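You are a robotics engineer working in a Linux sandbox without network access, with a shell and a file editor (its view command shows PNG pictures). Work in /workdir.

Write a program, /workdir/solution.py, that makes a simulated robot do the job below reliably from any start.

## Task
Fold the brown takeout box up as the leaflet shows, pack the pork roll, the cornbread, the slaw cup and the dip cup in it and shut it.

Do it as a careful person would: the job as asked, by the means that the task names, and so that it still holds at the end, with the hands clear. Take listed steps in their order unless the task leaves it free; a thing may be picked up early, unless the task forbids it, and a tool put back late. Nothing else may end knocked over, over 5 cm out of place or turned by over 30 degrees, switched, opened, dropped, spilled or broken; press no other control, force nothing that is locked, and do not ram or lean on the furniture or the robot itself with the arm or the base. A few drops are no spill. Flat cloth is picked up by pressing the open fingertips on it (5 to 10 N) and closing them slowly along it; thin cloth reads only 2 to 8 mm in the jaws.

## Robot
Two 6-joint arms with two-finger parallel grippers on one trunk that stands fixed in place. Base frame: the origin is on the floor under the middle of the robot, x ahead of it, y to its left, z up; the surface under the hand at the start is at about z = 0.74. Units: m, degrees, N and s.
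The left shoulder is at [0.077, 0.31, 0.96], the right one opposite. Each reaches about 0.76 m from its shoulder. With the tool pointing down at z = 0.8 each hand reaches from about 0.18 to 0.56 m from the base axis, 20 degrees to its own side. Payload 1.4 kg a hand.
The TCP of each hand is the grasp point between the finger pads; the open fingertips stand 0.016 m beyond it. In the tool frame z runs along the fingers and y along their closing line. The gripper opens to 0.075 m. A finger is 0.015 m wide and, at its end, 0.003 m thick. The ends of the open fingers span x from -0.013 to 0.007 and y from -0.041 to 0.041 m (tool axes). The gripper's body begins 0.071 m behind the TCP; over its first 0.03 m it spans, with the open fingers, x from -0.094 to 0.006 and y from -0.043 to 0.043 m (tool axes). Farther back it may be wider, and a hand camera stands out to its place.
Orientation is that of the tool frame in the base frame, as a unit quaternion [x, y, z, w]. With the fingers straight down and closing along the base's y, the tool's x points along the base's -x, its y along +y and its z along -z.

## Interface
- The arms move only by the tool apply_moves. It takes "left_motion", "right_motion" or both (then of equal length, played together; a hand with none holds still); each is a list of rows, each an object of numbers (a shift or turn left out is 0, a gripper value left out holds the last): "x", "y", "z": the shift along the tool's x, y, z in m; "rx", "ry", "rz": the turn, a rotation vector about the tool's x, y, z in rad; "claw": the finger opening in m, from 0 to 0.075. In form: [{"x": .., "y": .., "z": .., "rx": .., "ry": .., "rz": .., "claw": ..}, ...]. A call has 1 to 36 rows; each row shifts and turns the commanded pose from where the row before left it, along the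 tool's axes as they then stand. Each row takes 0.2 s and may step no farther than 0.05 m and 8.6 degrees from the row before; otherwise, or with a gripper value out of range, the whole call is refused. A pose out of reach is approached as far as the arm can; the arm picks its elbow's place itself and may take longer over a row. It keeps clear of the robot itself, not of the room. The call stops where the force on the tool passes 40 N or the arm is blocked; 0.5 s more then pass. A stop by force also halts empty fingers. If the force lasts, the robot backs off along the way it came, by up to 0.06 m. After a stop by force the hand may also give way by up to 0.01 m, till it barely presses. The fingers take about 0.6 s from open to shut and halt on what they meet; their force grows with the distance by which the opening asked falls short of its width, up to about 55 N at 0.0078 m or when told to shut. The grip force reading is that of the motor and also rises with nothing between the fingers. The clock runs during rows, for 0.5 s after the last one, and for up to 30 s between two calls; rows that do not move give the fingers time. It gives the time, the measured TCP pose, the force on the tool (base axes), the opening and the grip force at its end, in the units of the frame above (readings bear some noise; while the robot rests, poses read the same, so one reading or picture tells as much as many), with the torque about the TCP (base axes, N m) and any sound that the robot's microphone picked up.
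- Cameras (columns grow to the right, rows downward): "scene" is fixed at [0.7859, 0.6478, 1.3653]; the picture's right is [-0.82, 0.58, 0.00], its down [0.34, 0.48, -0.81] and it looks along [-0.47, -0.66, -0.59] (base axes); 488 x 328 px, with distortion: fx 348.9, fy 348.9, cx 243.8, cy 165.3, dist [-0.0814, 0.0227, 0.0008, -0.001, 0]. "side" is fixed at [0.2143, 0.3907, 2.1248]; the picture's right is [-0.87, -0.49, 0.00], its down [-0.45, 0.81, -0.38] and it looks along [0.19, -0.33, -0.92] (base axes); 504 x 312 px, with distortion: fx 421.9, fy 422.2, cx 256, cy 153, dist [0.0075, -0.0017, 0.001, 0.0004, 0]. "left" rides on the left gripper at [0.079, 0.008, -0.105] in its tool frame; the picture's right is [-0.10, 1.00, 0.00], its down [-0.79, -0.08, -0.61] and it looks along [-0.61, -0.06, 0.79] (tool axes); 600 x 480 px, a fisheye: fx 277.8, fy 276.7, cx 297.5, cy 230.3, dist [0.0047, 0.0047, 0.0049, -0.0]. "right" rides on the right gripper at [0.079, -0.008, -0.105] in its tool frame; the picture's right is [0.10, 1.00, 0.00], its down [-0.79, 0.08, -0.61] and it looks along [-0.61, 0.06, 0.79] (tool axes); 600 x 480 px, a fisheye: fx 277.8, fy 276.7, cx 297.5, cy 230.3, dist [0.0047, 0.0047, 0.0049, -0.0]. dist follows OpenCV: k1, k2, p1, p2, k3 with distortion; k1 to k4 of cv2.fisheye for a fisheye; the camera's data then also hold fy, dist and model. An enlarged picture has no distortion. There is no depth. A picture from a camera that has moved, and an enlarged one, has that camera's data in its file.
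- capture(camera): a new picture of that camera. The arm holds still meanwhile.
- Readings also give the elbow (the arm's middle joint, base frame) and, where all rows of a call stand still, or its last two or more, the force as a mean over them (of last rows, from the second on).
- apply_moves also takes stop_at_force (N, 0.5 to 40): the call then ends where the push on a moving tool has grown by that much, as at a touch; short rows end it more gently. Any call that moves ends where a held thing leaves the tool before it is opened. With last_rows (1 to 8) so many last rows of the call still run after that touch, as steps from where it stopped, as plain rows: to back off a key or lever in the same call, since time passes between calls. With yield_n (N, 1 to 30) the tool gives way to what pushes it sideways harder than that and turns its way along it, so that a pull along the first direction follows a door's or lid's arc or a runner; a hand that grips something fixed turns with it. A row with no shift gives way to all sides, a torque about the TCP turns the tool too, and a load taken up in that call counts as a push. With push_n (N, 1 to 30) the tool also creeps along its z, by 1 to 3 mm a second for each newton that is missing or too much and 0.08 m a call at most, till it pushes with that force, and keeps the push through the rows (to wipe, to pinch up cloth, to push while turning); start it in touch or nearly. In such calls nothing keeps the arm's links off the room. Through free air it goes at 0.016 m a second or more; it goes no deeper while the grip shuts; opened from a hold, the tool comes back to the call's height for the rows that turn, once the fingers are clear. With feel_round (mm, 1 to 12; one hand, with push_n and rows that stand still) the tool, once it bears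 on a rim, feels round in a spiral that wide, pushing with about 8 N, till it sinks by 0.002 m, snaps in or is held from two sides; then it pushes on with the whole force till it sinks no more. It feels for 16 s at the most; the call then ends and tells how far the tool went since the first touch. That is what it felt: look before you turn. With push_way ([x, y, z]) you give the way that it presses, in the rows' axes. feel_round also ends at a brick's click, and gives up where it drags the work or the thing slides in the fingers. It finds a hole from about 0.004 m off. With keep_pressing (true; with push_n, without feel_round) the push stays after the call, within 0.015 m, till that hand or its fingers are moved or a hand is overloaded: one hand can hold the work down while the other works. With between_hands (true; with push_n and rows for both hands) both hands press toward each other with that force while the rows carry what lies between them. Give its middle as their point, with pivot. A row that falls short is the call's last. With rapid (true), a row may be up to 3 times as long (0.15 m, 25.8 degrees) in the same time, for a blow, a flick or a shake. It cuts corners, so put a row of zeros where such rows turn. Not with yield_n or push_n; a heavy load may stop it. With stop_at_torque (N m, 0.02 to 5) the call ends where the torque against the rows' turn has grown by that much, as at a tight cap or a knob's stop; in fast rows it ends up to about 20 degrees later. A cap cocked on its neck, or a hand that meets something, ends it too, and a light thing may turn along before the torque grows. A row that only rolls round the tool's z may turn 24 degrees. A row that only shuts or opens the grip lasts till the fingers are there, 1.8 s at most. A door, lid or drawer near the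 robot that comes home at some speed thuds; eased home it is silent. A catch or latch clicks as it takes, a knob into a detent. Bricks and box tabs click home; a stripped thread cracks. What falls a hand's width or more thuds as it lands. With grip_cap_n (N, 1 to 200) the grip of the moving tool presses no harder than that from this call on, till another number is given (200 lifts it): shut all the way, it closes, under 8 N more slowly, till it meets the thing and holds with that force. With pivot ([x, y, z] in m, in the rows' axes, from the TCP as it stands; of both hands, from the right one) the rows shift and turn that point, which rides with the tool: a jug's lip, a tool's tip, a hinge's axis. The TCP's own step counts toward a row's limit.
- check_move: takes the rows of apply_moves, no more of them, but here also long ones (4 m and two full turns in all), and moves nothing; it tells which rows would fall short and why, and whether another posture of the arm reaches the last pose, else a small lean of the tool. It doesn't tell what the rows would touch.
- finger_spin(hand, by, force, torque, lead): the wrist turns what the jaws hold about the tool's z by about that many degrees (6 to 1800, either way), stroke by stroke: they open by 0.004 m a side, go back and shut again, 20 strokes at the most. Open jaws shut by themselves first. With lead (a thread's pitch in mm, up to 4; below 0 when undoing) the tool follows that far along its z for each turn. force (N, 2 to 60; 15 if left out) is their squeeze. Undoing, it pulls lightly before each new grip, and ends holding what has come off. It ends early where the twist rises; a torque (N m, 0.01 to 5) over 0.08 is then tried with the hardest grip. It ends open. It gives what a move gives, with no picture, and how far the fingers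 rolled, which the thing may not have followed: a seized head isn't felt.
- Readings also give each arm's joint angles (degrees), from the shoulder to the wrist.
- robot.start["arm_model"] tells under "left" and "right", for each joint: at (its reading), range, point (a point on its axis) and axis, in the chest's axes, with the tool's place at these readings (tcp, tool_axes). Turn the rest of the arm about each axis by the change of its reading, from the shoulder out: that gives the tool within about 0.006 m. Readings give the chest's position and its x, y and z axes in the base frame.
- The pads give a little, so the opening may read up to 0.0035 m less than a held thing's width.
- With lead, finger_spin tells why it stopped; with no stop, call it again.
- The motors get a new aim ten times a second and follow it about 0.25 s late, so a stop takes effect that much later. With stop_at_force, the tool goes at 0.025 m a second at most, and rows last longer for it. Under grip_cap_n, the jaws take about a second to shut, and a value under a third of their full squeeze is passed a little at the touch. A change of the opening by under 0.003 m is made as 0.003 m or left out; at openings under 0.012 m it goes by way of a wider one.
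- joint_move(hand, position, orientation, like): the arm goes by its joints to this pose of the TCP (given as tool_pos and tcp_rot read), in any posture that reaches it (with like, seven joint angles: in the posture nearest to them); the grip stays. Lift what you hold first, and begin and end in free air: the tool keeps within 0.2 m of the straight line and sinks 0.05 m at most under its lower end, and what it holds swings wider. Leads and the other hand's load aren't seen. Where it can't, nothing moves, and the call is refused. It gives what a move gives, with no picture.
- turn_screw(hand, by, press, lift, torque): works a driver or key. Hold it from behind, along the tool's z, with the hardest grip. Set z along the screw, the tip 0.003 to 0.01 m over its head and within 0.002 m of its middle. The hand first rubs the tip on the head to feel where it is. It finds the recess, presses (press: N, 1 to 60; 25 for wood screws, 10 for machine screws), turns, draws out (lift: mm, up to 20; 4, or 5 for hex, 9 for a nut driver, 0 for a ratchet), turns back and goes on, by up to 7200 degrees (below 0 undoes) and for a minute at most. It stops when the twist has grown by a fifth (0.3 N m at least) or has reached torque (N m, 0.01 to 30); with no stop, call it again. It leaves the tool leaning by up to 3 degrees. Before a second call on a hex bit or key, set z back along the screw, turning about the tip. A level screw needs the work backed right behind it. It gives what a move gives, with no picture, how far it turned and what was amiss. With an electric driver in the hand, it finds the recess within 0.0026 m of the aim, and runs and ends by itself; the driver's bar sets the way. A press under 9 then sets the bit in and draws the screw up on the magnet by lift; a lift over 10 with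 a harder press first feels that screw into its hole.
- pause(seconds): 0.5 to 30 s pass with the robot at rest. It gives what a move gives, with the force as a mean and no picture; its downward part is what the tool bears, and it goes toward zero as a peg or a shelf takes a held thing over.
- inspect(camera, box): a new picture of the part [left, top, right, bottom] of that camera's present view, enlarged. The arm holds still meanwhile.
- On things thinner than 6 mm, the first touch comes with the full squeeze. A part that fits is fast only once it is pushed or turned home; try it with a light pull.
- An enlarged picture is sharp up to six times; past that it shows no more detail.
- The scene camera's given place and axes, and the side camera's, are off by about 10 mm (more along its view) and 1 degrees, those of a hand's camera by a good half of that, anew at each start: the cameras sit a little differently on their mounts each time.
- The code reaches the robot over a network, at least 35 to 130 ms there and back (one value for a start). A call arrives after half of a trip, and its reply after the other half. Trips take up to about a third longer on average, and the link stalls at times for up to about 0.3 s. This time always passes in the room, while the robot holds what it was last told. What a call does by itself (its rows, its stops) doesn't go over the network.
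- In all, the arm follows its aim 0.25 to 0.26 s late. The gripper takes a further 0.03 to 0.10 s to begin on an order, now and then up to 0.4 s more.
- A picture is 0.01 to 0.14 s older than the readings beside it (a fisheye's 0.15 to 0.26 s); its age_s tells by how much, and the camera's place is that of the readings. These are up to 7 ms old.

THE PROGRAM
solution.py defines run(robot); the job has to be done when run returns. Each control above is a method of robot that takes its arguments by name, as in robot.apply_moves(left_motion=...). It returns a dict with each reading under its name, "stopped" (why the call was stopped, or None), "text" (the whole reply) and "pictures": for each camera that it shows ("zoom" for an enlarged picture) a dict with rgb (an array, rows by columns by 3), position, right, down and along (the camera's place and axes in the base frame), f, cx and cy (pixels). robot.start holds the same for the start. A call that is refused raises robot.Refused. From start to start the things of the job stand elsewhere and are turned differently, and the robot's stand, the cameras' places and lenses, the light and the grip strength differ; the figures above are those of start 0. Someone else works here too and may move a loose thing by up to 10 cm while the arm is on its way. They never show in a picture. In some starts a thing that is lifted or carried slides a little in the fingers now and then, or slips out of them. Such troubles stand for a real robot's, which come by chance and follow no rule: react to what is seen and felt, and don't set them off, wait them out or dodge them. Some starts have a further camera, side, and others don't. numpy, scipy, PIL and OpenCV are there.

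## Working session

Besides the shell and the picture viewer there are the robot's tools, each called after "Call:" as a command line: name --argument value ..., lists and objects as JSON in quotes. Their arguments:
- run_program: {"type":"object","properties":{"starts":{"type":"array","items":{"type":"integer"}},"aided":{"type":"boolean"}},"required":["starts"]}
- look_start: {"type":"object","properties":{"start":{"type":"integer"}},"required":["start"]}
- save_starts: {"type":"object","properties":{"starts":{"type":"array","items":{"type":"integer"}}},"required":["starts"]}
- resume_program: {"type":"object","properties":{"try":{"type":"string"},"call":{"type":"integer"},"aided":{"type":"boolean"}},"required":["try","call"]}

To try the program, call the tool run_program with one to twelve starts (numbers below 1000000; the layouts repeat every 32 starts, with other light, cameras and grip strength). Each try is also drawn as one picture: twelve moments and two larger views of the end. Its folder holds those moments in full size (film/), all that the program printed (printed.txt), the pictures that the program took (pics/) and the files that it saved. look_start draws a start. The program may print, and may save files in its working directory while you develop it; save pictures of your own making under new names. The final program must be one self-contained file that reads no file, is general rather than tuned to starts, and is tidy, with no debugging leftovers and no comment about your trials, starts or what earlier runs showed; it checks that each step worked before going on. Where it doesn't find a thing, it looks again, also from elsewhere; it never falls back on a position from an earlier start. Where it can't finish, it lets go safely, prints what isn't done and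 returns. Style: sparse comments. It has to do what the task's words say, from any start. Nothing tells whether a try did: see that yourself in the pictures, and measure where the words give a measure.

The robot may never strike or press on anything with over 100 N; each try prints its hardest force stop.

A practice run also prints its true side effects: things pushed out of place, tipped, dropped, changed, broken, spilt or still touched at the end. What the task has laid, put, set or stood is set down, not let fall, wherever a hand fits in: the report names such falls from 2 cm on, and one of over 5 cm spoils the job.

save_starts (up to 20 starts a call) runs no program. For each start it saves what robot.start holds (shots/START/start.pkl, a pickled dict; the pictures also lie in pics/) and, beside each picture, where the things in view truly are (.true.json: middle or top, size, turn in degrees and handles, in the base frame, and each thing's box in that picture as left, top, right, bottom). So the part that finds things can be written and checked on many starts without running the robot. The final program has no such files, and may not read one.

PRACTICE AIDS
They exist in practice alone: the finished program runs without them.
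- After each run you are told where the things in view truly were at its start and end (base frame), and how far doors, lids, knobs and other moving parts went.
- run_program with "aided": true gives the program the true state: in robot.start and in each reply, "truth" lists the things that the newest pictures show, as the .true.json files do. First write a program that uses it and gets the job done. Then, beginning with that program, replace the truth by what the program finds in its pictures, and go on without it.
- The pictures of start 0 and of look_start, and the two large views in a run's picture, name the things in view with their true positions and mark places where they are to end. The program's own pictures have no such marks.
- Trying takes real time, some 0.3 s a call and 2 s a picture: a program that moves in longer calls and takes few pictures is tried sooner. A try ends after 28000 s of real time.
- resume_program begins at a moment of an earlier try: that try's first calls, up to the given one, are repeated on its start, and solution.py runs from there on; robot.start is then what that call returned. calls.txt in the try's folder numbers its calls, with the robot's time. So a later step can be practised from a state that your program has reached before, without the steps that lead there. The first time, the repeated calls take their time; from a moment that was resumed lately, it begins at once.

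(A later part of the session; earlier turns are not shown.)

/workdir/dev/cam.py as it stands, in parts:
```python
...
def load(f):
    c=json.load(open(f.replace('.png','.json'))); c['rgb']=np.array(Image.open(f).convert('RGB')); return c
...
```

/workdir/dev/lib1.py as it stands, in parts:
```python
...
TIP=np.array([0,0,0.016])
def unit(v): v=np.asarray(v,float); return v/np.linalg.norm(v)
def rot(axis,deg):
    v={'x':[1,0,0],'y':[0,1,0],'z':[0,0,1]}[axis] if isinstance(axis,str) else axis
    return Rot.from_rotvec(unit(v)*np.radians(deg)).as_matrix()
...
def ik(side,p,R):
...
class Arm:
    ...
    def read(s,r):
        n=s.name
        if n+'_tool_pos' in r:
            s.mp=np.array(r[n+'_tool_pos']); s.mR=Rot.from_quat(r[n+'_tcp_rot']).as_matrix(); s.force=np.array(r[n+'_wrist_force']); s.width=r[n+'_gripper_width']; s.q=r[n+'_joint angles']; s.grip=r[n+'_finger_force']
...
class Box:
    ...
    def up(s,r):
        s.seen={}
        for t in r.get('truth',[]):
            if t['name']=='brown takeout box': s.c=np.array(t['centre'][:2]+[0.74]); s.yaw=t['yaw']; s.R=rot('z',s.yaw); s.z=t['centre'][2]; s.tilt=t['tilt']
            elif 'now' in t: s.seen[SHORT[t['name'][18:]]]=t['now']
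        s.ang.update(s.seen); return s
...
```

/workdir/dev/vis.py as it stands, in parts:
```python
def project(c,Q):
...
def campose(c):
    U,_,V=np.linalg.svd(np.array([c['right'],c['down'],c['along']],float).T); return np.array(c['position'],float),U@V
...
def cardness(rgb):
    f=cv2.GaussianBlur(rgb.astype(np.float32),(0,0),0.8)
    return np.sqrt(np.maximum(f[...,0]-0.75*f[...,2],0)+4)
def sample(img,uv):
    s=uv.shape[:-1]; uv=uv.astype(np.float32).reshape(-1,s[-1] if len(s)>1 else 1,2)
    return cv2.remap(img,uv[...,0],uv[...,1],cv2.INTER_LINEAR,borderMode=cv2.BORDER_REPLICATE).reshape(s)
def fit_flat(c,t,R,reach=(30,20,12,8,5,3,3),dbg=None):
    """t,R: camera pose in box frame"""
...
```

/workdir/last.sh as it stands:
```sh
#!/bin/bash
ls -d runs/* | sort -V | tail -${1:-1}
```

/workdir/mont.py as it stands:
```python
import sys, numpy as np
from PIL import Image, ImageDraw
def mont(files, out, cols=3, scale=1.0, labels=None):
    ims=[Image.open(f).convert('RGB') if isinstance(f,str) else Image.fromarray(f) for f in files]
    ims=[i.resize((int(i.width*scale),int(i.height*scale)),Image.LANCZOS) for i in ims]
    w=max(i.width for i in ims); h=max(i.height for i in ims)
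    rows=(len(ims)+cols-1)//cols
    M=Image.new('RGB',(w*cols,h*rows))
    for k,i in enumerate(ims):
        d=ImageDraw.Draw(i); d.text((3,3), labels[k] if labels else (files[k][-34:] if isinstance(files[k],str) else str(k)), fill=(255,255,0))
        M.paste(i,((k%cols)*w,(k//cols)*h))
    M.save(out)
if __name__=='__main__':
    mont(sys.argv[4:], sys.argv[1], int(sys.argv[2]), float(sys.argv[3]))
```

Call:
run_program --starts '[9,17]' --aided true

```text
start 9: the program ran to its end; ended at 203 s after 193 calls; force stops 0; side effects: none; picture: runs/011_start9/film.png
truly, at the start (base frame, m): brown takeout box middle [0.449, 0.086, 0.741], turned -177.0 degrees; pork roll middle [0.354, 0.489, 0.759], turned -103.0 degrees; brown takeout box inside top [0.449, 0.084, 0.743], turned -177.0 degrees; cornbread middle [0.329, 0.351, 0.757], turned -164.0 degrees; slaw cup middle [0.585, 0.473, 0.76], turned -68.0 degrees; dip cup middle [0.425, 0.362, 0.756], turned 15.0 degrees; brown takeout box right back ear middle [0.328, -0.038, 0.741], turned to 0.0 degrees (shut 90.0, open 0.0); brown takeout box right side middle [0.321, 0.079, 0.741], turned to 0.0 degrees (shut 90.0, open 0.0); brown takeout box right lid wing middle [0.344, -0.155, 0.741], turned to 0.0 degrees (shut 90.0, open 0.0); brown takeout box back wall middle [0.455, -0.032, 0.741], turned to -0.0 degrees (shut 90.0, open 0.0); brown takeout box right front ear middle [0.315, 0.196, 0.741], turned to -0.0 degrees (shut 90.0, open 0.0); brown takeout box lid middle [0.462, -0.145, 0.741], turned to 0.0 degrees (shut 90.0, open 0.0); brown takeout box inner wall middle [0.44, 0.263, 0.741], turned to -0.0 degrees (shut 90.0, open 0.0); brown takeout box wall top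 middle [0.441, 0.234, 0.741], turned to -0.0 degrees (shut 90.0, open 0.0); brown takeout box front wall middle [0.443, 0.204, 0.741], turned to -0.0 degrees (shut 90.0, open 0.0); brown takeout box left back ear middle [0.583, -0.025, 0.741], turned to 0.0 degrees (shut 90.0, open 0.0)
truly, at the end (base frame, m): brown takeout box middle [0.46, 0.089, 0.741], turned -177.0 degrees; pork roll middle [0.354, 0.489, 0.759], turned -103.0 degrees; brown takeout box inside top [0.46, 0.088, 0.743], turned -177.0 degrees; cornbread middle [0.329, 0.351, 0.757], turned -164.0 degrees; slaw cup middle [0.585, 0.473, 0.76], turned -68.0 degrees; dip cup middle [0.425, 0.362, 0.756], turned 15.0 degrees; brown takeout box right lid wing middle [0.353, -0.151, 0.742], turned to 0.0 degrees (shut 90.0, open 0.0); brown takeout box right front ear middle [0.326, 0.201, 0.742], turned to 0.0 degrees (shut 90.0, open 0.0); brown takeout box lid middle [0.471, -0.142, 0.742], turned to -0.0 degrees (shut 90.0, open 0.0); brown takeout box right back ear middle [0.337, -0.034, 0.742], turned to 0.0 degrees (shut 90.0, open 0.0); brown takeout box inner wall middle [0.451, 0.267, 0.742], turned to 0.0 degrees (shut 90.0, open 0.0); brown takeout box wall top middle [0.452, 0.237, 0.742], turned to 0.0 degrees (shut 90.0, open 0.0); brown takeout box lid flap middle [0.476, -0.25, 0.741], turned to 0.0 degrees (shut 90.0, open 0.0); brown takeout box front wall middle [0.454, 0.208, 0.742], turned to 0.0 degrees (shut 90.0, open 0.0); brown takeout box right side middle [0.332, 0.083, 0.742], turned to 0.0 degrees (shut 90.0, open 0.0); brown takeout box back wall middle [0.465, -0.029, 0.742], turned to 0.0 degrees (shut 90.0, open 0.0)
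truly, parts that move: brown takeout box right back ear turns from 90 (shut) to 0 (open) degrees: 0 at the start, 0 to 0 on the way, 0 at the end; brown takeout box right side turns from 90 (shut) to 0 (open) degrees: 0 at the start, 0 to 0 on the way, 0 at the end; brown takeout box right lid wing turns from 90 (shut) to 0 (open) degrees: 0 at the start, 0 to 0 on the way, 0 at the end; brown takeout box back wall turns from 90 (shut) to 0 (open) degrees: -0 at the start, -0 to -0 on the way, 0 at the end; brown takeout box right front ear turns from 90 (shut) to 0 (open) degrees: -0 at the start, -0 to -0 on the way, 0 at the end; brown takeout box lid turns from 90 (shut) to 0 (open) degrees: 0 at the start, 0 to 0 on the way, -0 at the end; brown takeout box inner wall turns from 90 (shut) to 0 (open) degrees: -0 at the start, -0 to -0 on the way, 0 at the end; brown takeout box wall top turns from 90 (shut) to 0 (open) degrees: -0 at the start, -0 to -0 on the way, 0 at the end

start 17: the program ran to its end; ended at 200 s after 204 calls; force stops 0; side effects: none; picture: runs/011_start17/film.png
truly, at the start (base frame, m): brown takeout box middle [0.412, -0.213, 0.741], turned 175.0 degrees; pork roll middle [0.495, 0.037, 0.759], turned -2.0 degrees; brown takeout box inside top [0.412, -0.215, 0.743], turned 175.0 degrees; cornbread middle [0.349, 0.072, 0.757], turned 54.0 degrees; slaw cup middle [0.577, 0.185, 0.76], turned -172.0 degrees; dip cup middle [0.459, 0.211, 0.756], turned 15.0 degrees; brown takeout box right side middle [0.285, -0.203, 0.741], turned to 0.0 degrees (shut 90.0, open 0.0); brown takeout box right front ear middle [0.294, -0.086, 0.741], turned to -0.0 degrees (shut 90.0, open 0.0); brown takeout box front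 wall middle [0.422, -0.095, 0.741], turned to -0.0 degrees (shut 90.0, open 0.0); brown takeout box wall top middle [0.424, -0.066, 0.741], turned to -0.0 degrees (shut 90.0, open 0.0); brown takeout box right back ear middle [0.275, -0.32, 0.741], turned to 0.0 degrees (shut 90.0, open 0.0); brown takeout box inner wall middle [0.426, -0.036, 0.741], turned to -0.0 degrees (shut 90.0, open 0.0); brown takeout box back wall middle [0.403, -0.331, 0.741], turned to -0.0 degrees (shut 90.0, open 0.0); brown takeout box left side middle [0.54, -0.223, 0.741], turned to 0.0 degrees (shut 90.0, open 0.0); brown takeout box left front ear middle [0.549, -0.106, 0.741], turned to -0.0 degrees (shut 90.0, open 0.0); brown takeout box right lid wing middle [0.276, -0.438, 0.741], turned to 0.0 degrees (shut 90.0, open 0.0)
truly, at the end (base frame, m): brown takeout box middle [0.419, -0.221, 0.742], turned 175.0 degrees; pork roll middle [0.495, 0.037, 0.759], turned -2.0 degrees; brown takeout box inside top [0.418, -0.223, 0.743], turned 175.0 degrees; cornbread middle [0.349, 0.072, 0.757], turned 54.0 degrees; slaw cup middle [0.577, 0.185, 0.76], turned -172.0 degrees; dip cup middle [0.459, 0.211, 0.756], turned 15.0 degrees; brown takeout box right back ear middle [0.281, -0.327, 0.742], turned to 0.0 degrees (shut 90.0, open 0.0); brown takeout box back wall middle [0.408, -0.339, 0.741], turned to -0.0 degrees (shut 90.0, open 0.0); brown takeout box right side middle [0.291, -0.209, 0.742], turned to 0.0 degrees (shut 90.0, open 0.0); brown takeout box right lid wing middle [0.28, -0.444, 0.742], turned to 0.0 degrees (shut 90.0, open 0.0); brown takeout box lid middle [0.398, -0.451, 0.741], turned to 0.0 degrees (shut 90.0, open 0.0); brown takeout box left back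 ear middle [0.536, -0.35, 0.742], turned to 0.0 degrees (shut 90.0, open 0.0); brown takeout box left side middle [0.546, -0.232, 0.742], turned to 0.0 degrees (shut 90.0, open 0.0); brown takeout box right front ear middle [0.302, -0.092, 0.742], turned to 0.0 degrees (shut 90.0, open 0.0); brown takeout box front wall middle [0.429, -0.103, 0.742], turned to -0.0 degrees (shut 90.0, open 0.0); brown takeout box left lid wing middle [0.515, -0.465, 0.742], turned to 0.0 degrees (shut 90.0, open 0.0)
truly, parts that move: brown takeout box right side turns from 90 (shut) to 0 (open) degrees: 0 at the start, 0 to 0 on the way, 0 at the end; brown takeout box right front ear turns from 90 (shut) to 0 (open) degrees: -0 at the start, -0 to -0 on the way, 0 at the end; brown takeout box front wall turns from 90 (shut) to 0 (open) degrees: -0 at the start, -0 to -0 on the way, -0 at the end; brown takeout box wall top turns from 90 (shut) to 0 (open) degrees: -0 at the start, -0 to -0 on the way, -0 at the end; brown takeout box right back ear turns from 90 (shut) to 0 (open) degrees: 0 at the start, 0 to 0 on the way, 0 at the end; brown takeout box inner wall turns from 90 (shut) to 0 (open) degrees: -0 at the start, -0 to 0.1 on the way, 0.1 at the end; brown takeout box back wall turns from 90 (shut) to 0 (open) degrees: -0 at the start, -0 to -0 on the way, -0 at the end; brown takeout box left side turns from 90 (shut) to 0 (open) degrees: 0 at the start, 0 to 0 on the way, 0 at the end
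```

```bash
cd /workdir; for D in $(./last.sh 2); do cut -c1-250 $D/log.txt | head -20; done
```

```text
IK? left [13.9  5.6 85.9 88.4 -0.5 14.5] 0.09884395977453275
IK? left [ 7.  -2.6 87.3 95.3  0.   7. ] 0.10263887405723182
NOTE left left hand out of reach, approached as far as the arm can: row 1 (row 1: joint 4 at its end (1 is at the shoulder); short by 0.022 m and 0.0 degrees)
IK? right [ 46.8  38.9  38.7 101.8  -0.4  46.6] 0.012171692192517458
NOTE right right hand out of reach, approached as far as the arm can: row 2 (row 2: joint 4 at its end (1 is at the shoulder); short by 0.009 m and 0.0 degrees)
IK? right [-7.  -2.6 87.3 95.3  0.  -7. ] 0.10263887405723182
NOTE right right hand out of reach, approached as far as the arm can: row 7 (row 7: joint 4 at its end (1 is at the shoulder); short by 0.01 m and 0.0 degrees)
IK? right [21.8 45.6 44.6 93.4 32.5 68.9] 0.018542060851894304
NOTE right right hand out of reach, approached as far as the arm can: row 1 (row 1: joint 4 at its end (1 is at the shoulder); short by 0.009 m and 3.0 degrees)
IK? right [-7.  -2.6 87.3 95.3  0.  -7. ] 0.10263887405723182
NOTE right right hand out of reach, approached as far as the arm can: row 10 (row 10: joint 4 at its end (1 is at the shoulder); short by 0.005 m and 1.0 degrees)
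NOTE left left hand out of reach, approached as far as the arm can: row 8 (row 8: joint 6 at its end (1 is at the shoulder); short by 0.003 m and 7.0 degrees)
IK? left [-32.2  45.3  27.5 106.3   7.9  -5.5] 0.003710519953088909
NOTE left left hand out of reach, approached as far as the arm can: row 6 (row 6: joint 4 at its end (1 is at the shoulder); short by 0.019 m and 0.0 degrees)
IK? left [ 7.  -2.6 87.3 95.3  0.   7. ] 0.10263887405723182
NOTE left left hand out of reach, approached as far as the arm can: row 6 (row 6: joint 4 at its end (1 is at the shoulder); short by 0.01 m and 1.0 degrees)
IK? right [ 27.5  44.8  33.5 101.8  -0.   27.5] 0.007607062672738807
NOTE right right hand out of reach, approached as far as the arm can: row 5 (row 5: joint 4 at its end (1 is at the shoulder); short by 0.009 m and 1.0 degrees)
0.64 right hand would fall short: row 2 (row 2: the arm would meet the robot's body; short by 0.198 m and 0.0 degrees; no clear posture reaches the last pose from here)
0.67 right hand would fall short: row 2 (row 2: the arm would meet the robot's body; short by 0.21 m and 0.0 degrees; no clear posture reaches the last pose from here)
IK? left [36.4 19.5 68.8 90.8  0.6 36.1] 0.05839377856452921
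NOTE left left hand out of reach, approached as far as the arm can: row 4 (row 4: joint 4 at its end (1 is at the shoulder); short by 0.013 m and 0.0 degrees)
IK? left [ 7.  -2.6 87.3 95.3  0.   7. ] 0.10263887405723204
NOTE left left hand out of reach, approached as far as the arm can: row 3 (row 3: joint 4 at its end (1 is at the shoulder); short by 0.018 m and 0.0 degrees)
IK? right [26.6 12.7 77.8 90.5  0.4 26.3] 0.07856764018895906
NOTE right right hand out of reach, approached as far as the arm can: row 2 (row 2: joint 4 at its end (1 is at the shoulder); short by 0.01 m and 0.0 degrees)
IK? right [-7.  -2.6 87.3 95.3  0.  -7. ] 0.10263887405723182
NOTE right right hand out of reach, approached as far as the arm can: row 1 (row 1: joint 4 at its end (1 is at the shoulder); short by 0.009 m and 0.0 degrees)
IK? right [ 47.9  26.2  76.   88.9 -30.8 -47.2] 0.07421940666735272
NOTE right right hand out of reach, approached as far as the arm can: row 1 (row 1: joint 4 at its end (1 is at the shoulder); short by 0.004 m and 4.0 degrees)
NOTE right right hand out of reach, approached as far as the arm can: row 8 (row 8: joint 6 at its end (1 is at the shoulder); short by 0.006 m and 4.0 degrees)
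IK? right [-7.  -2.6 87.3 95.3  0.  -7. ] 0.10263887405723204
NOTE right right hand out of reach, approached as far as the arm can: row 7 (row 7: joint 4 at its end (1 is at the shoulder); short by 0.009 m and 4.0 degrees)
IK? left [-57.7  58.5  13.8  94.5  21.5 -85. ] -0.04651057436741113
NOTE left left hand out of reach, approached as far as the arm can: row 19 (row 19: joint 4 at its end (1 is at the shoulder); short by 0.028 m and 2.0 degrees)
IK? left [ 7.  -2.6 87.3 95.3 -0.   7. ] 0.10263887405723182
NOTE left left hand out of reach, approached as far as the arm can: row 14 (row 14: joint 4 at its end (1 is at the shoulder); short by 0.019 m and 3.0 degrees)
IK? right [ 27.5  44.8  33.5 101.8  -0.   27.5] 0.007607062672738807
NOTE right right hand out of reach, approached as far as the arm can: row 2 (row 2: joint 4 at its end (1 is at the shoulder); short by 0.028 m and 4.0 degrees)
0.64 right hand would fall short: row 2 (row 2: the arm would meet the robot's body; short by 0.176 m and 0.0 degrees; no clear posture reaches the last pose from here; it does with the tool turned by [5.0, 14.0, -1.0] degrees about the base axes)
```

```bash
cd /workdir; grep -h "^0\.[0-9]" runs/011_start9/log.txt | sed 's/right hand would fall short: row 2 (row 2: the arm would meet//' | cut -c1-70; cat > t.py <<'E'
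exec(open('dev/lib1.py').read()); exec(open('dev/vis.py').read())
from scipy.optimize import least_squares
from mont import mont
np.set_printoptions(precision=1)
def chain(m,q,dq=None):
    pts=np.array(m['point']); ax=np.array(m['axis']); R=np.eye(3); t=np.zeros(3); A=[];Pp=[]
    for j in (0,1,3,4,5,6):
        A.append(R@unit(ax[j])); Pp.append(R@pts[j]+t+[0,0,0.96])
        Rj=rot(ax[j],q[j]-m['at'][j]); t=R@(pts[j]-Rj@pts[j])+t; R=R@Rj
    return np.array(A),np.array(Pp)
out={}
for run in ('011_start9','011_start17'):
    st,data=pickle.load(open(f'runs/{run}/data.pkl','rb'))
    for hand in ('right','left'):
        obs=[];dbg=[]
        for h,kind,r,cp,cR,cb,yaw in data:
            if h!=hand: continue
            c=r['pictures'][h]; p,R=campose(c); Rb=rot('z',yaw)
            t,Rc,n,e=fit_flat(c,Rb.T@(p-cb),Rb.T@R,dbg=dbg)
            if n<70: continue
            A,P=chain(st['arm_model'][h],r[h+'_joint angles'])
            obs.append(dict(kind=kind,p=p,R=R,pt=cb+Rb@t,Rt=Rb@Rc,A=A,P=P,tcp=np.array(r[h+'_tool_pos']),Rm=Rot.from_quat(r[h+'_tcp_rot']).as_matrix(),n=n,q=r[h+'_joint angles'],F=r[h+'_wrist_force'],cb=cb))
        out[run,hand]=obs
pickle.dump(out,open('obs.pkl','wb'))
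E
python3 t.py; cat > t2.py <<'E'
exec(open('dev/lib1.py').read())
from scipy.optimize import least_squares
out=pickle.load(open('obs.pkl','rb'))
def pred(o,x,mode):
    dq=x[:6].copy()
    if mode>=1:
        com=o['tcp']+o['Rm']@np.array([-0.04,0,-0.12])
        dq=dq+x[13:19]*np.array([a@np.cross(com-P,[0,0,-1]) for a,P in zip(o['A'],o['P'])])/0.3
    p,R=o['p'],o['R']; p=p+R@x[6:9]; R=R@Rot.from_rotvec(x[9:12]).as_matrix()
    for j in range(5,-1,-1):
        Rj=Rot.from_rotvec(o['A'][j]*dq[j]).as_matrix(); p=o['P'][j]+Rj@(p-o['P'][j]); R=Rj@R
    if mode>=2:
        Rj=Rot.from_rotvec(x[19:22]).as_matrix(); p=o['P'][0]+Rj@(p-o['P'][0])+x[22:25]; R=Rj@R
    return p,R
def err(o,x,mode):
    p,R=pred(o,x,mode); Rz=rot('z',np.degrees(x[12])); pt=o['cb']+Rz@(o['pt']-o['cb']); Rt=Rz@o['Rt']
    dR=Rt@R.T; return np.r_[(pt+dR@(o['tcp']-o['p'])-(p+o['tcp']-o['p']))*1000,np.degrees(Rot.from_matrix(dR).as_rotvec())]
for k,obs in out.items():
    fr=[o for o in obs if o['kind']!='touch']
    for mode in (0,1,2):
        s=least_squares(lambda x:np.r_[np.concatenate([err(o,x,mode)*[1,1,1,3,3,3] for o in fr]),x*20,x[12]*200],np.zeros(25),loss='soft_l1',f_scale=2)
        E=np.array([err(o,s.x,mode) for o in fr])
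        print(k,mode,len(fr),'rms',np.sqrt((E**2).mean(0)),'dq',np.degrees(s.x[:6]),'cam',s.x[6:9]*1000,np.degrees(s.x[9:12]),'sag',np.degrees(s.x[13:19]),'base',np.degrees(s.x[19:22]),s.x[22:]*1000)
    if k[1]=='right' :
        for o in obs: print('  ',o['kind'],o['n'],err(o,np.zeros(25),0),err(o,s.x,2))
E
python3 t2.py | sed 's/  */ /g'
```

```text
0.64  the robot's body; short by 0.198 m and 0.0 degrees; no clear pos
0.67  the robot's body; short by 0.21 m and 0.0 degrees; no clear post
0.7  the robot's body; short by 0.211 m and 0.0 degrees; no clear post
0.73  the robot's body; short by 0.198 m and 0.0 degrees; no clear pos
0.76  the robot's body; short by 0.118 m and 0.0 degrees; no clear pos
0.79  the robot's body; short by 0.118 m and 0.0 degrees; no clear pos
0.82  the robot's body; short by 0.116 m and 0.0 degrees; no clear pos
0.85  the robot's body; short by 0.116 m and 0.0 degrees; no clear pos
0.88 every row is in reach
0.91 every row is in reach
0.94 every row is in reach
0.97 every row is in reachTraceback (most recent call last):
  File "/workdir/t.py", line 21, in <module>
    A,P=chain(st['arm_model'][h],r[h+'_joint angles'])
                                 ~^^^^^^^^^^^^^^^^^^^
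KeyError: 'right_joint angles'
Traceback (most recent call last):
  File "/workdir/t2.py", line 3, in <module>
    out=pickle.load(open('obs.pkl','rb'))
                    ~~~~^^^^^^^^^^^^^^^^
FileNotFoundError: [Errno 2] No such file or directory: 'obs.pkl'
```

```bash
cd /workdir; python3 - <<'E'
s=open('t.py').read()
s=s.replace("            A,P=chain(st['arm_model'][h],r[h+'_joint angles'])\n","""            p0,R0=campose(st['pictures'][h]); m=st['arm_model'][h]; Rm0=Rot.from_matrix(np.array(m['tool_axes'])).as_matrix(); Rm0=Rot.from_quat(st[h+'_tcp_rot']).as_matrix()
            Rm=R@R0.T@Rm0; tcp=p+R@R0.T@(np.array(st[h+'_tool_pos'])-p0); q,_=ik(h,tcp,Rm); sg=-1 if h=='left' else 1
            r[h+'_joint angles']=[q[0]*sg,q[1],0,q[2],q[3],90-q[4]*sg,q[5]*sg]; r[h+'_tool_pos']=tcp; r[h+'_tcp_rot']=Rot.from_matrix(Rm).as_quat(); r[h+'_wrist_force']=0
            A,P=chain(st['arm_model'][h],r[h+'_joint angles'])
""")
open('t.py','w').write(s)
E
python3 t.py; python3 t2.py | sed 's/  */ /g'
```

```text
('011_start9', 'right') 0 28 rms [1.3 1. 0.8 0.2 0.2 0.2] dq [ 0.5 1.2 -1.3 -0.4 0.3 -3.5] cam [ -4.1 -2.3 -15.1] [ 0.6 2.3 -2.2] sag [0. 0. 0. 0. 0. 0.] base [0. 0. 0.] [0. 0. 0.]
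('011_start9', 'right') 1 28 rms [1.2 1. 0.8 0.2 0.2 0.2] dq [ 0.5 0.9 -1.5 -0.4 0.3 -3.5] cam [ -4.2 -3. -14.5] [ 0.6 2.3 -2.2] sag [ 0. 0. 0.3 1.4 2.6 -0. ] base [0. 0. 0.] [0. 0. 0.]
('011_start9', 'right') 2 28 rms [1.1 0.9 0.5 0.1 0.2 0.2] dq [-0.2 1.8 -0.9 -0.9 -0. -3.4] cam [ -4.3 -3. -13.8] [ 0.6 2.3 -2.1] sag [-0. -0.1 0.8 0.7 3.8 0.8] base [ 0.3 -0.9 -0.2] [-4.1 8.2 2. ]
 free 223 [-7.7 7.4 10.4 2.3 -3.8 5.1] [-0.8 0.7 -0.2 0.1 -0.1 0.3]
 free 128 [-8.4 -3.5 2.1 0.2 -2.5 5.5] [ 0.5 -0.6 -0.5 -0. -0. -0.2]
 free 181 [-14.2 3.5 2.6 -1.7 -0.1 6.1] [-0.3 0.1 0.1 0.2 0.1 0.3]
 small 129 [-9.7 13.6 -0.4 -2.8 0.9 5. ] [ 2.5 -1.6 -0.1 -0.1 0.2 -0.4]
 small 129 [-10.9 16.4 -0.1 -2.7 1. 5.2] [ 1.2 1.1 0.1 -0.1 0.3 -0.1]
 small 131 [-10.7 16.1 -0.6 -2.7 1. 5.2] [ 1.5 0.8 -0.5 -0.1 0.3 -0.1]
 free 131 [-10.9 16.4 -0.4 -2.7 1. 5.3] [ 1.2 1.1 -0.2 -0.1 0.3 -0.1]
 touch 99 [-9.1 12.7 0.8 -2.8 0.7 4.6] [ 3. -1.7 0.8 -0.1 0.1 -0.8]
 free 131 [-10.4 -6.1 -0.1 -3.9 -1.5 4.3] [-0.8 -0.9 1.3 -0.1 -0.2 -0.5]
 free 142 [-0.4 -6.8 4.3 -3.5 -1.5 4.8] [-0.1 -0. 0.5 -0.1 0. -0.3]
 free 175 [-1.2 0.5 11.4 -3.5 2.3 3.8] [ 1.3 -0.5 -0.3 -0. 0.3 -0.4]
 small 129 [-7.5 -4.6 2.2 1.1 -4. 4.8] [ 1. -1. -0.3 0.1 -0. -0.2]
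 small 121 [-7.5 -4. 2.2 1.1 -4.2 4.7] [ 1.1 -0.3 -0.2 0.1 -0.1 -0.2]
 small 125 [-8. -3.8 2.6 1.1 -4.1 4.8] [ 0.6 -0.1 0.2 0.1 -0. -0.1]
 free 125 [-8. -3.7 2.6 1.1 -4.1 4.8] [ 0.6 0. 0.1 0.1 -0. -0.1]
 touch 117 [-9.4 -2.4 3.2 1.1 -4.1 5. ] [-0.8 1.6 0.6 0. -0. 0.1]
 free 215 [-13.5 10.8 -1.8 -2.1 1.5 5.1] [ 0.5 -2.4 0.1 0.2 -0. -0.1]
 free 123 [-1.4 -7.5 1.5 -3. -0.7 5.1] [ 1. -1. -0.3 -0.1 0.1 -0.3]
 free 143 [-3.5 -5.7 2.7 -3.6 -1.7 5. ] [-1.4 1.4 -0.1 -0.1 0. 0.1]
 small 176 [-13.5 1.7 1.4 -0.7 -3.8 5.5] [-1.4 -0.2 -1. 0. -0.2 0.3]
 small 173 [-13.5 1.7 1.5 -0.7 -3.8 5.4] [-1.4 -0.1 -0.6 0.1 -0.2 0.2]
 small 173 [-13.6 2.1 1.6 -0.7 -3.8 5.4] [-1.4 0.3 -0.6 0. -0.1 0.2]
 free 173 [-13.6 2. 1.6 -0.7 -3.8 5.4] [-1.4 0.2 -0.6 0. -0.2 0.2]
 free 101 [ 1.1 -8.1 2.8 -3.8 -2.6 4.4] [-1.4 0.9 0.5 0. 0.2 0.1]
 free 97 [ 6.7 -9.4 -1.9 1.2 -3.3 5.2] [ 0.9 -1.5 0.8 -0.1 0. -0.1]
 free 229 [-11.3 8.7 8.1 1. -1.7 6.1] [-0.7 0.7 -0.3 0. -0.2 0.3]
 small 171 [-6. -7.1 2.6 -3.8 -1.2 4.6] [ 0.5 -0.9 0.8 0. 0. -0.2]
 small 170 [-7.2 -5.5 2.3 -3.8 -1.2 4.9] [-0.6 0.7 0.3 0. 0. 0. ]
 small 171 [-7.7 -5.1 2.6 -3.8 -1.2 4.9] [-1.1 1.1 0.6 0. 0. 0.1]
 free 171 [-7.7 -5.1 2.6 -3.8 -1.1 4.9] [-1.1 1.1 0.6 0. 0. 0.1]
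 touch 154 [-6.5 -6.9 2.4 -3.8 -1.5 4.8] [-0.2 -0.3 0.7 0.1 -0.1 0. ]
('011_start9', 'left') 0 28 rms [0.8 1.3 1.1 0.2 0.2 0.2] dq [-0.3 0.3 0.1 0.2 -0. -1.1] cam [-2.5 6.1 -5. ] [-0.1 -0.4 1.1] sag [0. 0. 0. 0. 0. 0.] base [0. 0. 0.] [0. 0. 0.]
('011_start9', 'left') 1 28 rms [0.8 1. 0.9 0.2 0.2 0.2] dq [-0.3 1. -0.2 0.2 -0. -1.1] cam [-2.5 5.5 -4.6] [ 0. -0.4 1.1] sag [ 0. -0.6 0.2 3.4 1.2 0.2] base [0. 0. 0.] [0. 0. 0.]
('011_start9', 'left') 2 28 rms [0.6 0.8 0.5 0.1 0.1 0.2] dq [-0.2 -0.6 1.3 0.4 -0.5 -1. ] cam [-2.1 6.4 -6. ] [-0. -0.3 1. ] sag [ 0. 0.5 -0.7 2.7 3.1 0.1] base [ 0.1 -1. 0.2] [ 3.4 -2.9 -4.7]
('011_start17', 'right') 0 28 rms [3.9 4.6 2.4 0.2 0.2 0.2] dq [ 0.5 -1. 4.8 -9.1 0.1 0.9] cam [ 3.2 8.1 -14.2] [-0.9 -0.6 0.5] sag [0. 0. 0. 0. 0. 0.] base [0. 0. 0.] [0. 0. 0.]
('011_start17', 'right') 1 28 rms [3. 4.6 2.3 0.3 0.4 0.2] dq [ 0.5 -2.8 5. -8.6 0.6 0.9] cam [ 3.5 7.2 -11.5] [-1. -0.5 0.7] sag [-0. 1. -0. -3.5 6.3 0.8] base [0. 0. 0.] [0. 0. 0.]
('011_start17', 'right') 2 28 rms [0.5 0.7 0.5 0.1 0.2 0.1] dq [-0.2 -1.2 0.9 -5.5 0.5 1.2] cam [2.6 1.6 1.4] [-0.7 -0.5 1. ] sag [-0. 0.6 -0.3 0.8 3.5 0. ] base [-0.1 -0.3 -0.2] [-22.5 3.7 0.9]
 free 111 [-11.6 15.6 -3.7 5.2 -4.8 -2.6] [ 0.3 -0.3 -0.9 0. -0.1 -0.3]
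 free 122 [-15.8 9.9 11.1 5.1 -4.3 -2.3] [-0.6 1. -0.6 -0. -0.2 0. ]
 free 114 [-11. 20.8 5.2 6.2 -3.9 -1.9] [-0.6 -0.2 0.8 -0.1 0. -0. ]
 small 101 [-4. 13. 2.3 3.7 -6.3 -2. ] [-0.4 -0.4 0.1 0. -0.1 0.2]
 small 101 [-3.6 13.8 2.4 3.8 -6.3 -2. ] [-0. 0.5 -0. 0.1 -0.1 0.1]
 small 100 [-3.3 12.8 2. 3.7 -6.2 -2. ] [ 0.3 -0.7 -0.1 0. -0. 0.1]
 free 100 [-3.4 12.9 2. 3.7 -6.2 -2. ] [ 0.2 -0.5 -0.1 0. -0. 0.1]
 touch 90 [-3. 12.1 3. 3.7 -6.3 -2.1] [ 0.4 -1.3 0.3 0.1 -0.1 0. ]
 free 133 [-9.4 11.9 15.5 4.1 -4.6 -1.8] [ 0.5 0.9 0.9 -0.1 0.3 0.2]
 free 128 [ 2.1 1.6 8. 0.3 -6.5 -2.7] [-0. -0.2 0. -0.1 -0.2 0.1]
 free 123 [-12.1 19.4 -1.3 6. -3.9 -2.3] [ 0.2 0.2 0.6 -0. 0.3 -0.2]
 small 124 [ 2.1 -2.3 4.6 -1.3 -6.3 -2.7] [ 0.6 1. 0.3 -0.1 0.2 0. ]
 small 123 [ 2.1 -2.5 4.6 -1.4 -6.2 -2.7] [ 0.6 0.9 0.4 -0.1 0.2 -0. ]
 small 123 [ 2.2 -2.7 4.6 -1.4 -6.2 -2.7] [ 0.7 0.8 0.4 -0.1 0.2 -0. ]
 free 123 [ 2.1 -2.8 4.6 -1.4 -6.2 -2.7] [ 0.6 0.7 0.5 -0.1 0.2 -0. ]
 touch 91 [ 3.5 -8.7 3.9 -1.1 -6.5 -2.8] [ 1.8 -5.4 -0.8 0. -0.1 -0.1]
 free 183 [-5.9 4.3 1.7 0.8 -6.8 -2.7] [-0.5 -0.8 -0.3 0. 0. -0.2]
 free 185 [-6.5 3.8 11.2 1. -6.1 -2.2] [ 0.4 0.6 -0.3 0.1 0.2 0.2]
 free 138 [-5.3 14.1 10.5 3.9 -4.8 -2.5] [ 0.4 0. 0.6 -0.1 0.3 -0.1]
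 small 166 [-0.9 2.9 3. 0.1 -6.1 -2.9] [-0.3 -0.7 -0.5 -0.1 -0.1 -0.2]
 small 167 [-0.9 3.4 2.7 0.1 -6. -2.8] [-0.4 -0.2 -0.5 -0.1 -0. -0. ]
 small 165 [-0.8 2.5 3. 0.2 -6. -2.9] [-0.3 -1.1 -0.3 -0.1 -0. -0.2]
 free 164 [-1. 3.1 3. 0.2 -6.1 -2.9] [-0.4 -0.5 -0.4 -0.1 -0.1 -0.2]
 touch 125 [-0.2 3.5 3.9 0.1 -6.1 -2.7] [-0.1 0.3 -0.1 -0.1 -0.2 0. ]
 free 173 [-1.2 -2.7 3.2 -1. -5.4 -2.6] [-0.2 -0.2 -0.4 0.1 -0.3 0.2]
 free 173 [-3.1 13.8 -2.4 3.9 -6.5 -2.3] [ 0.9 -0.7 -0.9 0.2 -0.1 -0.2]
 free 127 [-4.7 0.8 10.9 0.4 -5. -2.3] [-0.5 -0.4 -0.1 -0.1 0. 0.1]
 small 131 [-5.7 3.4 9.2 1.2 -6. -2.6] [-0.5 -0.6 0.2 0.1 -0.1 -0.1]
 small 123 [-5.8 3.6 9.6 1.2 -6. -2.5] [-0.5 -0.4 0.3 0.1 -0. -0. ]
 small 122 [-5.7 4.9 9.5 1.2 -6.1 -2.3] [-0.3 0.9 0.1 0.1 -0.1 0.2]
 free 122 [-5.4 4.9 9.4 1.2 -6. -2.3] [-0.1 0.9 0.1 0.1 -0. 0.2]
 touch 107 [-3.2 4. 9.9 1.3 -6.1 -1.6] [ 2.2 -0.3 0.2 0. -0.1 0.9]
('011_start17', 'left') 0 28 rms [1. 1.2 1.5 0.1 0.1 0.4] dq [-1.4 0.4 0.7 1.3 -1.7 0.3] cam [ -0.8 -0.6 -14.7] [-0.6 0.4 -0. ] sag [0. 0. 0. 0. 0. 0.] base [0. 0. 0.] [0. 0. 0.]
('011_start17', 'left') 1 28 rms [1. 1.1 1.4 0.2 0.1 0.4] dq [-1.4 1.1 0.3 1.3 -1.7 0.3] cam [ -0.8 -0.8 -14.7] [-0.6 0.4 -0. ] sag [ 0. -0.4 0.3 1.1 -0.7 -0.9] base [0. 0. 0.] [0. 0. 0.]
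('011_start17', 'left') 2 28 rms [1. 1. 0.5 0.1 0.1 0.3] dq [-0.3 1. -0.3 0.8 -2.7 0.6] cam [ -1. -0.6 -15. ] [-0.7 0.6 -0.3] sag [ 0. 0.1 1.3 -0. 0.6 -0.4] base [ 0.5 -1.2 0.3] [8.8 6. 3.2]
```

```bash
cd /workdir
cat >> dev/vis.py <<'E'
def fingertip(c,guess,up):
    """apex of a dark finger over card, in pixels"""
    k=4; r=26; up=unit(up); side=np.array([-up[1],up[0]])
    a,b=np.meshgrid(np.arange(-r*k,r*k+1)/k,np.arange(-r*k,r*k+1)/k)
    uv=guess+a[...,None]*side-b[...,None]*up
    red=sample(c['rgb'][...,0].astype(np.float32),uv); card=sample(cardness(c['rgb']),uv)
    lo,hi=np.percentile(red,2),np.percentile(red,60)
    if hi<lo+50: return None
    n,lab,st,_=cv2.connectedComponentsWithStats((red<(lo+hi)/2).astype(np.uint8))
    if n<2: return None
    j=1+np.argmax(st[1:,4]); m=lab==j; top=st[j,1]
    if top<5*k or top>(2*r-10)*k or not m[-1].any(): return None
    xs=np.nonzero(m[top:top+3*k])[1]; x=xs.mean()
    if not 7*k<x<(2*r-7)*k or m[top+8*k].sum()>19*k: return None
    x=int(x); ring=card[top-4*k:top+8*k,x-7*k:x+7*k][~cv2.dilate(m.astype(np.uint8),np.ones((4*k+1,4*k+1)))[top-4*k:top+8*k,x-7*k:x+7*k].astype(bool)]
    if ring.min()<0.8*np.median(ring) or np.median(ring)<4.5: return None
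    return guess+(xs.mean()/k-r)*side-(top/k-r)*up
E
cat > t.py <<'E'
exec(open('dev/lib1.py').read()); exec(open('dev/vis.py').read())
from scipy.optimize import least_squares
from mont import mont
ims=[]
for run in ('011_start9','011_start17'):
    st,data=pickle.load(open(f'runs/{run}/data.pkl','rb'))
    for hand in ('right','left'):
        p0,R0=campose(st['pictures'][hand]); Rm0=Rot.from_quat(st[hand+'_tcp_rot']).as_matrix(); mp=Rm0.T@(p0-st[hand+'_tool_pos']); mR=Rm0.T@R0
        print(run,hand,mp*1000,np.round(mR,3).T.tolist())
        k=0; res={}; touch=[]
        for h,kind,r,cp,cR,cb,yaw in data:
            if h!=hand: continue
            w=[0.075,0.075,0.03,0][k%4] if kind!='touch' else 0
            if kind=='free': k+=1
            c=r['pictures'][h]
            if kind=='touch':
                p,R=campose(c); Rb=rot('z',yaw); touch.append(fit_flat(c,Rb.T@(p-cb),Rb.T@R)[:2]); continue
            for sg in ((1,-1) if w else (0,)):
                T=np.array([0,sg*(w/2+0.0015),0.016]); g=project(c,(T-mp)@mR); up=g-project(c,(T-[0,0,0.01]-mp)@mR)
                f=fingertip(c,g,up)
                if f is not None:
                    res.setdefault((w,sg),[]).append(f)
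                    if len(res[w,sg])==1 and w!=0.03:
                        im=cv2.resize(c['rgb'][int(g[1])-25:int(g[1])+25,int(g[0])-25:int(g[0])+25],None,fx=5,fy=5,interpolation=cv2.INTER_CUBIC); q=(f-g.astype(int)+25.5)*5; cv2.circle(im,(int(q[0]),int(q[1])),2,(255,0,0),-1); ims.append(im)
        for kk,v in res.items(): print('  ',kk,len(v),np.mean(v,0),np.std(v,0))
        def f(x): return np.r_[np.concatenate([project(c,x[:3]+Rot.from_rotvec(x[3:6]).apply(mR[1])*sg*(w/2+x[6]))-np.median(v,0) for (w,sg),v in res.items()]),x[3:6]*20]
        s=least_squares(f,np.r_[(TIP-mp)@mR,0,0,0,0.001]); print('  tip-nominal in tool',(mR@s.x[:3]+mp-TIP)*1000,'rot',np.degrees(mR@s.x[3:6]),'delta',s.x[6]*1000,'res',np.abs(s.fun).max())
        for t,R in touch: print('   touch z',(t+R@s.x[:3])[2]*1000,'up in tool',(R@mR.T)[2]*10)
mont(ims,'m.png',6)
E
python3 t.py | sed 's/  */ /g'
```

```text
011_start9 right [ 78.3 -8. -104.3] [[0.097, 0.995, 0.001], [-0.786, 0.078, -0.613], [-0.611, 0.059, 0.79]]
 (0.075, 1) 7 [358.3 215.6] [0.1 0.2]
 (0.075, -1) 7 [222.1 205.9] [0.1 0.2]
 (0, 0) 16 [290.6 209.8] [0. 0.1]
 (0.03, 1) 3 [320. 212.3] [0.2 0.1]
 (0.03, -1) 3 [261.2 208.1] [0.2 0.2]
 tip-nominal in tool [-8.2 -3.5 9.5] rot [ 0.3 -0. -0.4] delta 1.6095482361344995 res 0.3057737055867449
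 touch z 2.597147938747213 up in tool [-4.6 3.3 -8.2]
 touch z 2.4945409718485494 up in tool [-0.2 6.2 -7.9]
 touch z 3.026838261304454 up in tool [-4.7 -3.9 -7.9]
011_start9 left [ 79. 7.3 -105. ] [[-0.099, 0.995, -0.0], [-0.786, -0.078, -0.613], [-0.61, -0.06, 0.79]]
 (0.075, 1) 8 [373.4 184. ] [0.2 0.1]
 (0.075, -1) 5 [232.1 197.9] [0.1 0.1]
 (0.03, 1) 3 [333. 186.9] [0.4 0.1]
 (0.03, -1) 4 [271.3 193.3] [0.2 0. ]
 (0, 0) 16 [302. 189.5] [0.1 0.1]
 tip-nominal in tool [ 4.5 2.4 11. ] rot [ 0.4 -0. -0.7] delta 2.023407692273831 res 0.4520070202097486
 touch z 0.9066784895741947 up in tool [ 2.4 5.9 -7.7]
 touch z 1.0709731989849702 up in tool [ 0.2 5.3 -8.5]
 touch z 0.3358342284125182 up in tool [-0.5 1.5 -9.9]
011_start17 right [ 78.6 -8.8 -104.4] [[0.096, 0.995, 0.0], [-0.787, 0.076, -0.612], [-0.609, 0.058, 0.791]]
 (0.075, 1) 8 [371.4 201.1] [0.1 0.1]
 (0.075, -1) 5 [221.8 187.9] [0.1 0.1]
 (0, 0) 16 [297.9 193.3] [0. 0.1]
 (0.03, -1) 3 [264.9 190.8] [0.4 0.2]
 (0.03, 1) 2 [330.2 196.5] [0.4 0.1]
 tip-nominal in tool [ 7.3 -1.9 3. ] rot [-0. 0. 0.4] delta 1.9643519711101212 res 0.238673513783084
 touch z 1.6996402587242803 up in tool [-1.1 -4.7 -8.7]
 touch z -0.29818495902073083 up in tool [-2.2 -0.2 -9.7]
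 touch z 0.6648351753298504 up in tool [-1.6 -0.3 -9.9]
 touch z 1.4543421359723 up in tool [ 0.5 -3.9 -9.2]
011_start17 left [ 78.4 6.8 -103.1] [[-0.098, 0.995, 0.0], [-0.787, -0.078, -0.612], [-0.609, -0.06, 0.791]]
 (0.075, 1) 8 [362.3 194.4] [0. 0.1]
 (0.075, -1) 6 [227. 207.2] [0.1 0.2]
 (0.03, 1) 4 [323.3 196.1] [0.5 2.1]
 (0.03, -1) 3 [263.4 202.9] [1. 0.3]
 (0, 0) 16 [293.3 199.7] [0.1 0. ]
 tip-nominal in tool [-3.5 -3.7 15.7] rot [ 0.1 0. -0.6] delta 1.9623200748057619 res 0.41607824656739467
 touch z 2.6035676323152983 up in tool [-3.2 5.4 -7.7]
 touch z 2.371985544966308 up in tool [-6.2 1.7 -7.6]
 touch z 0.6431467182099609 up in tool [-1.6 1.8 -9.7]
```

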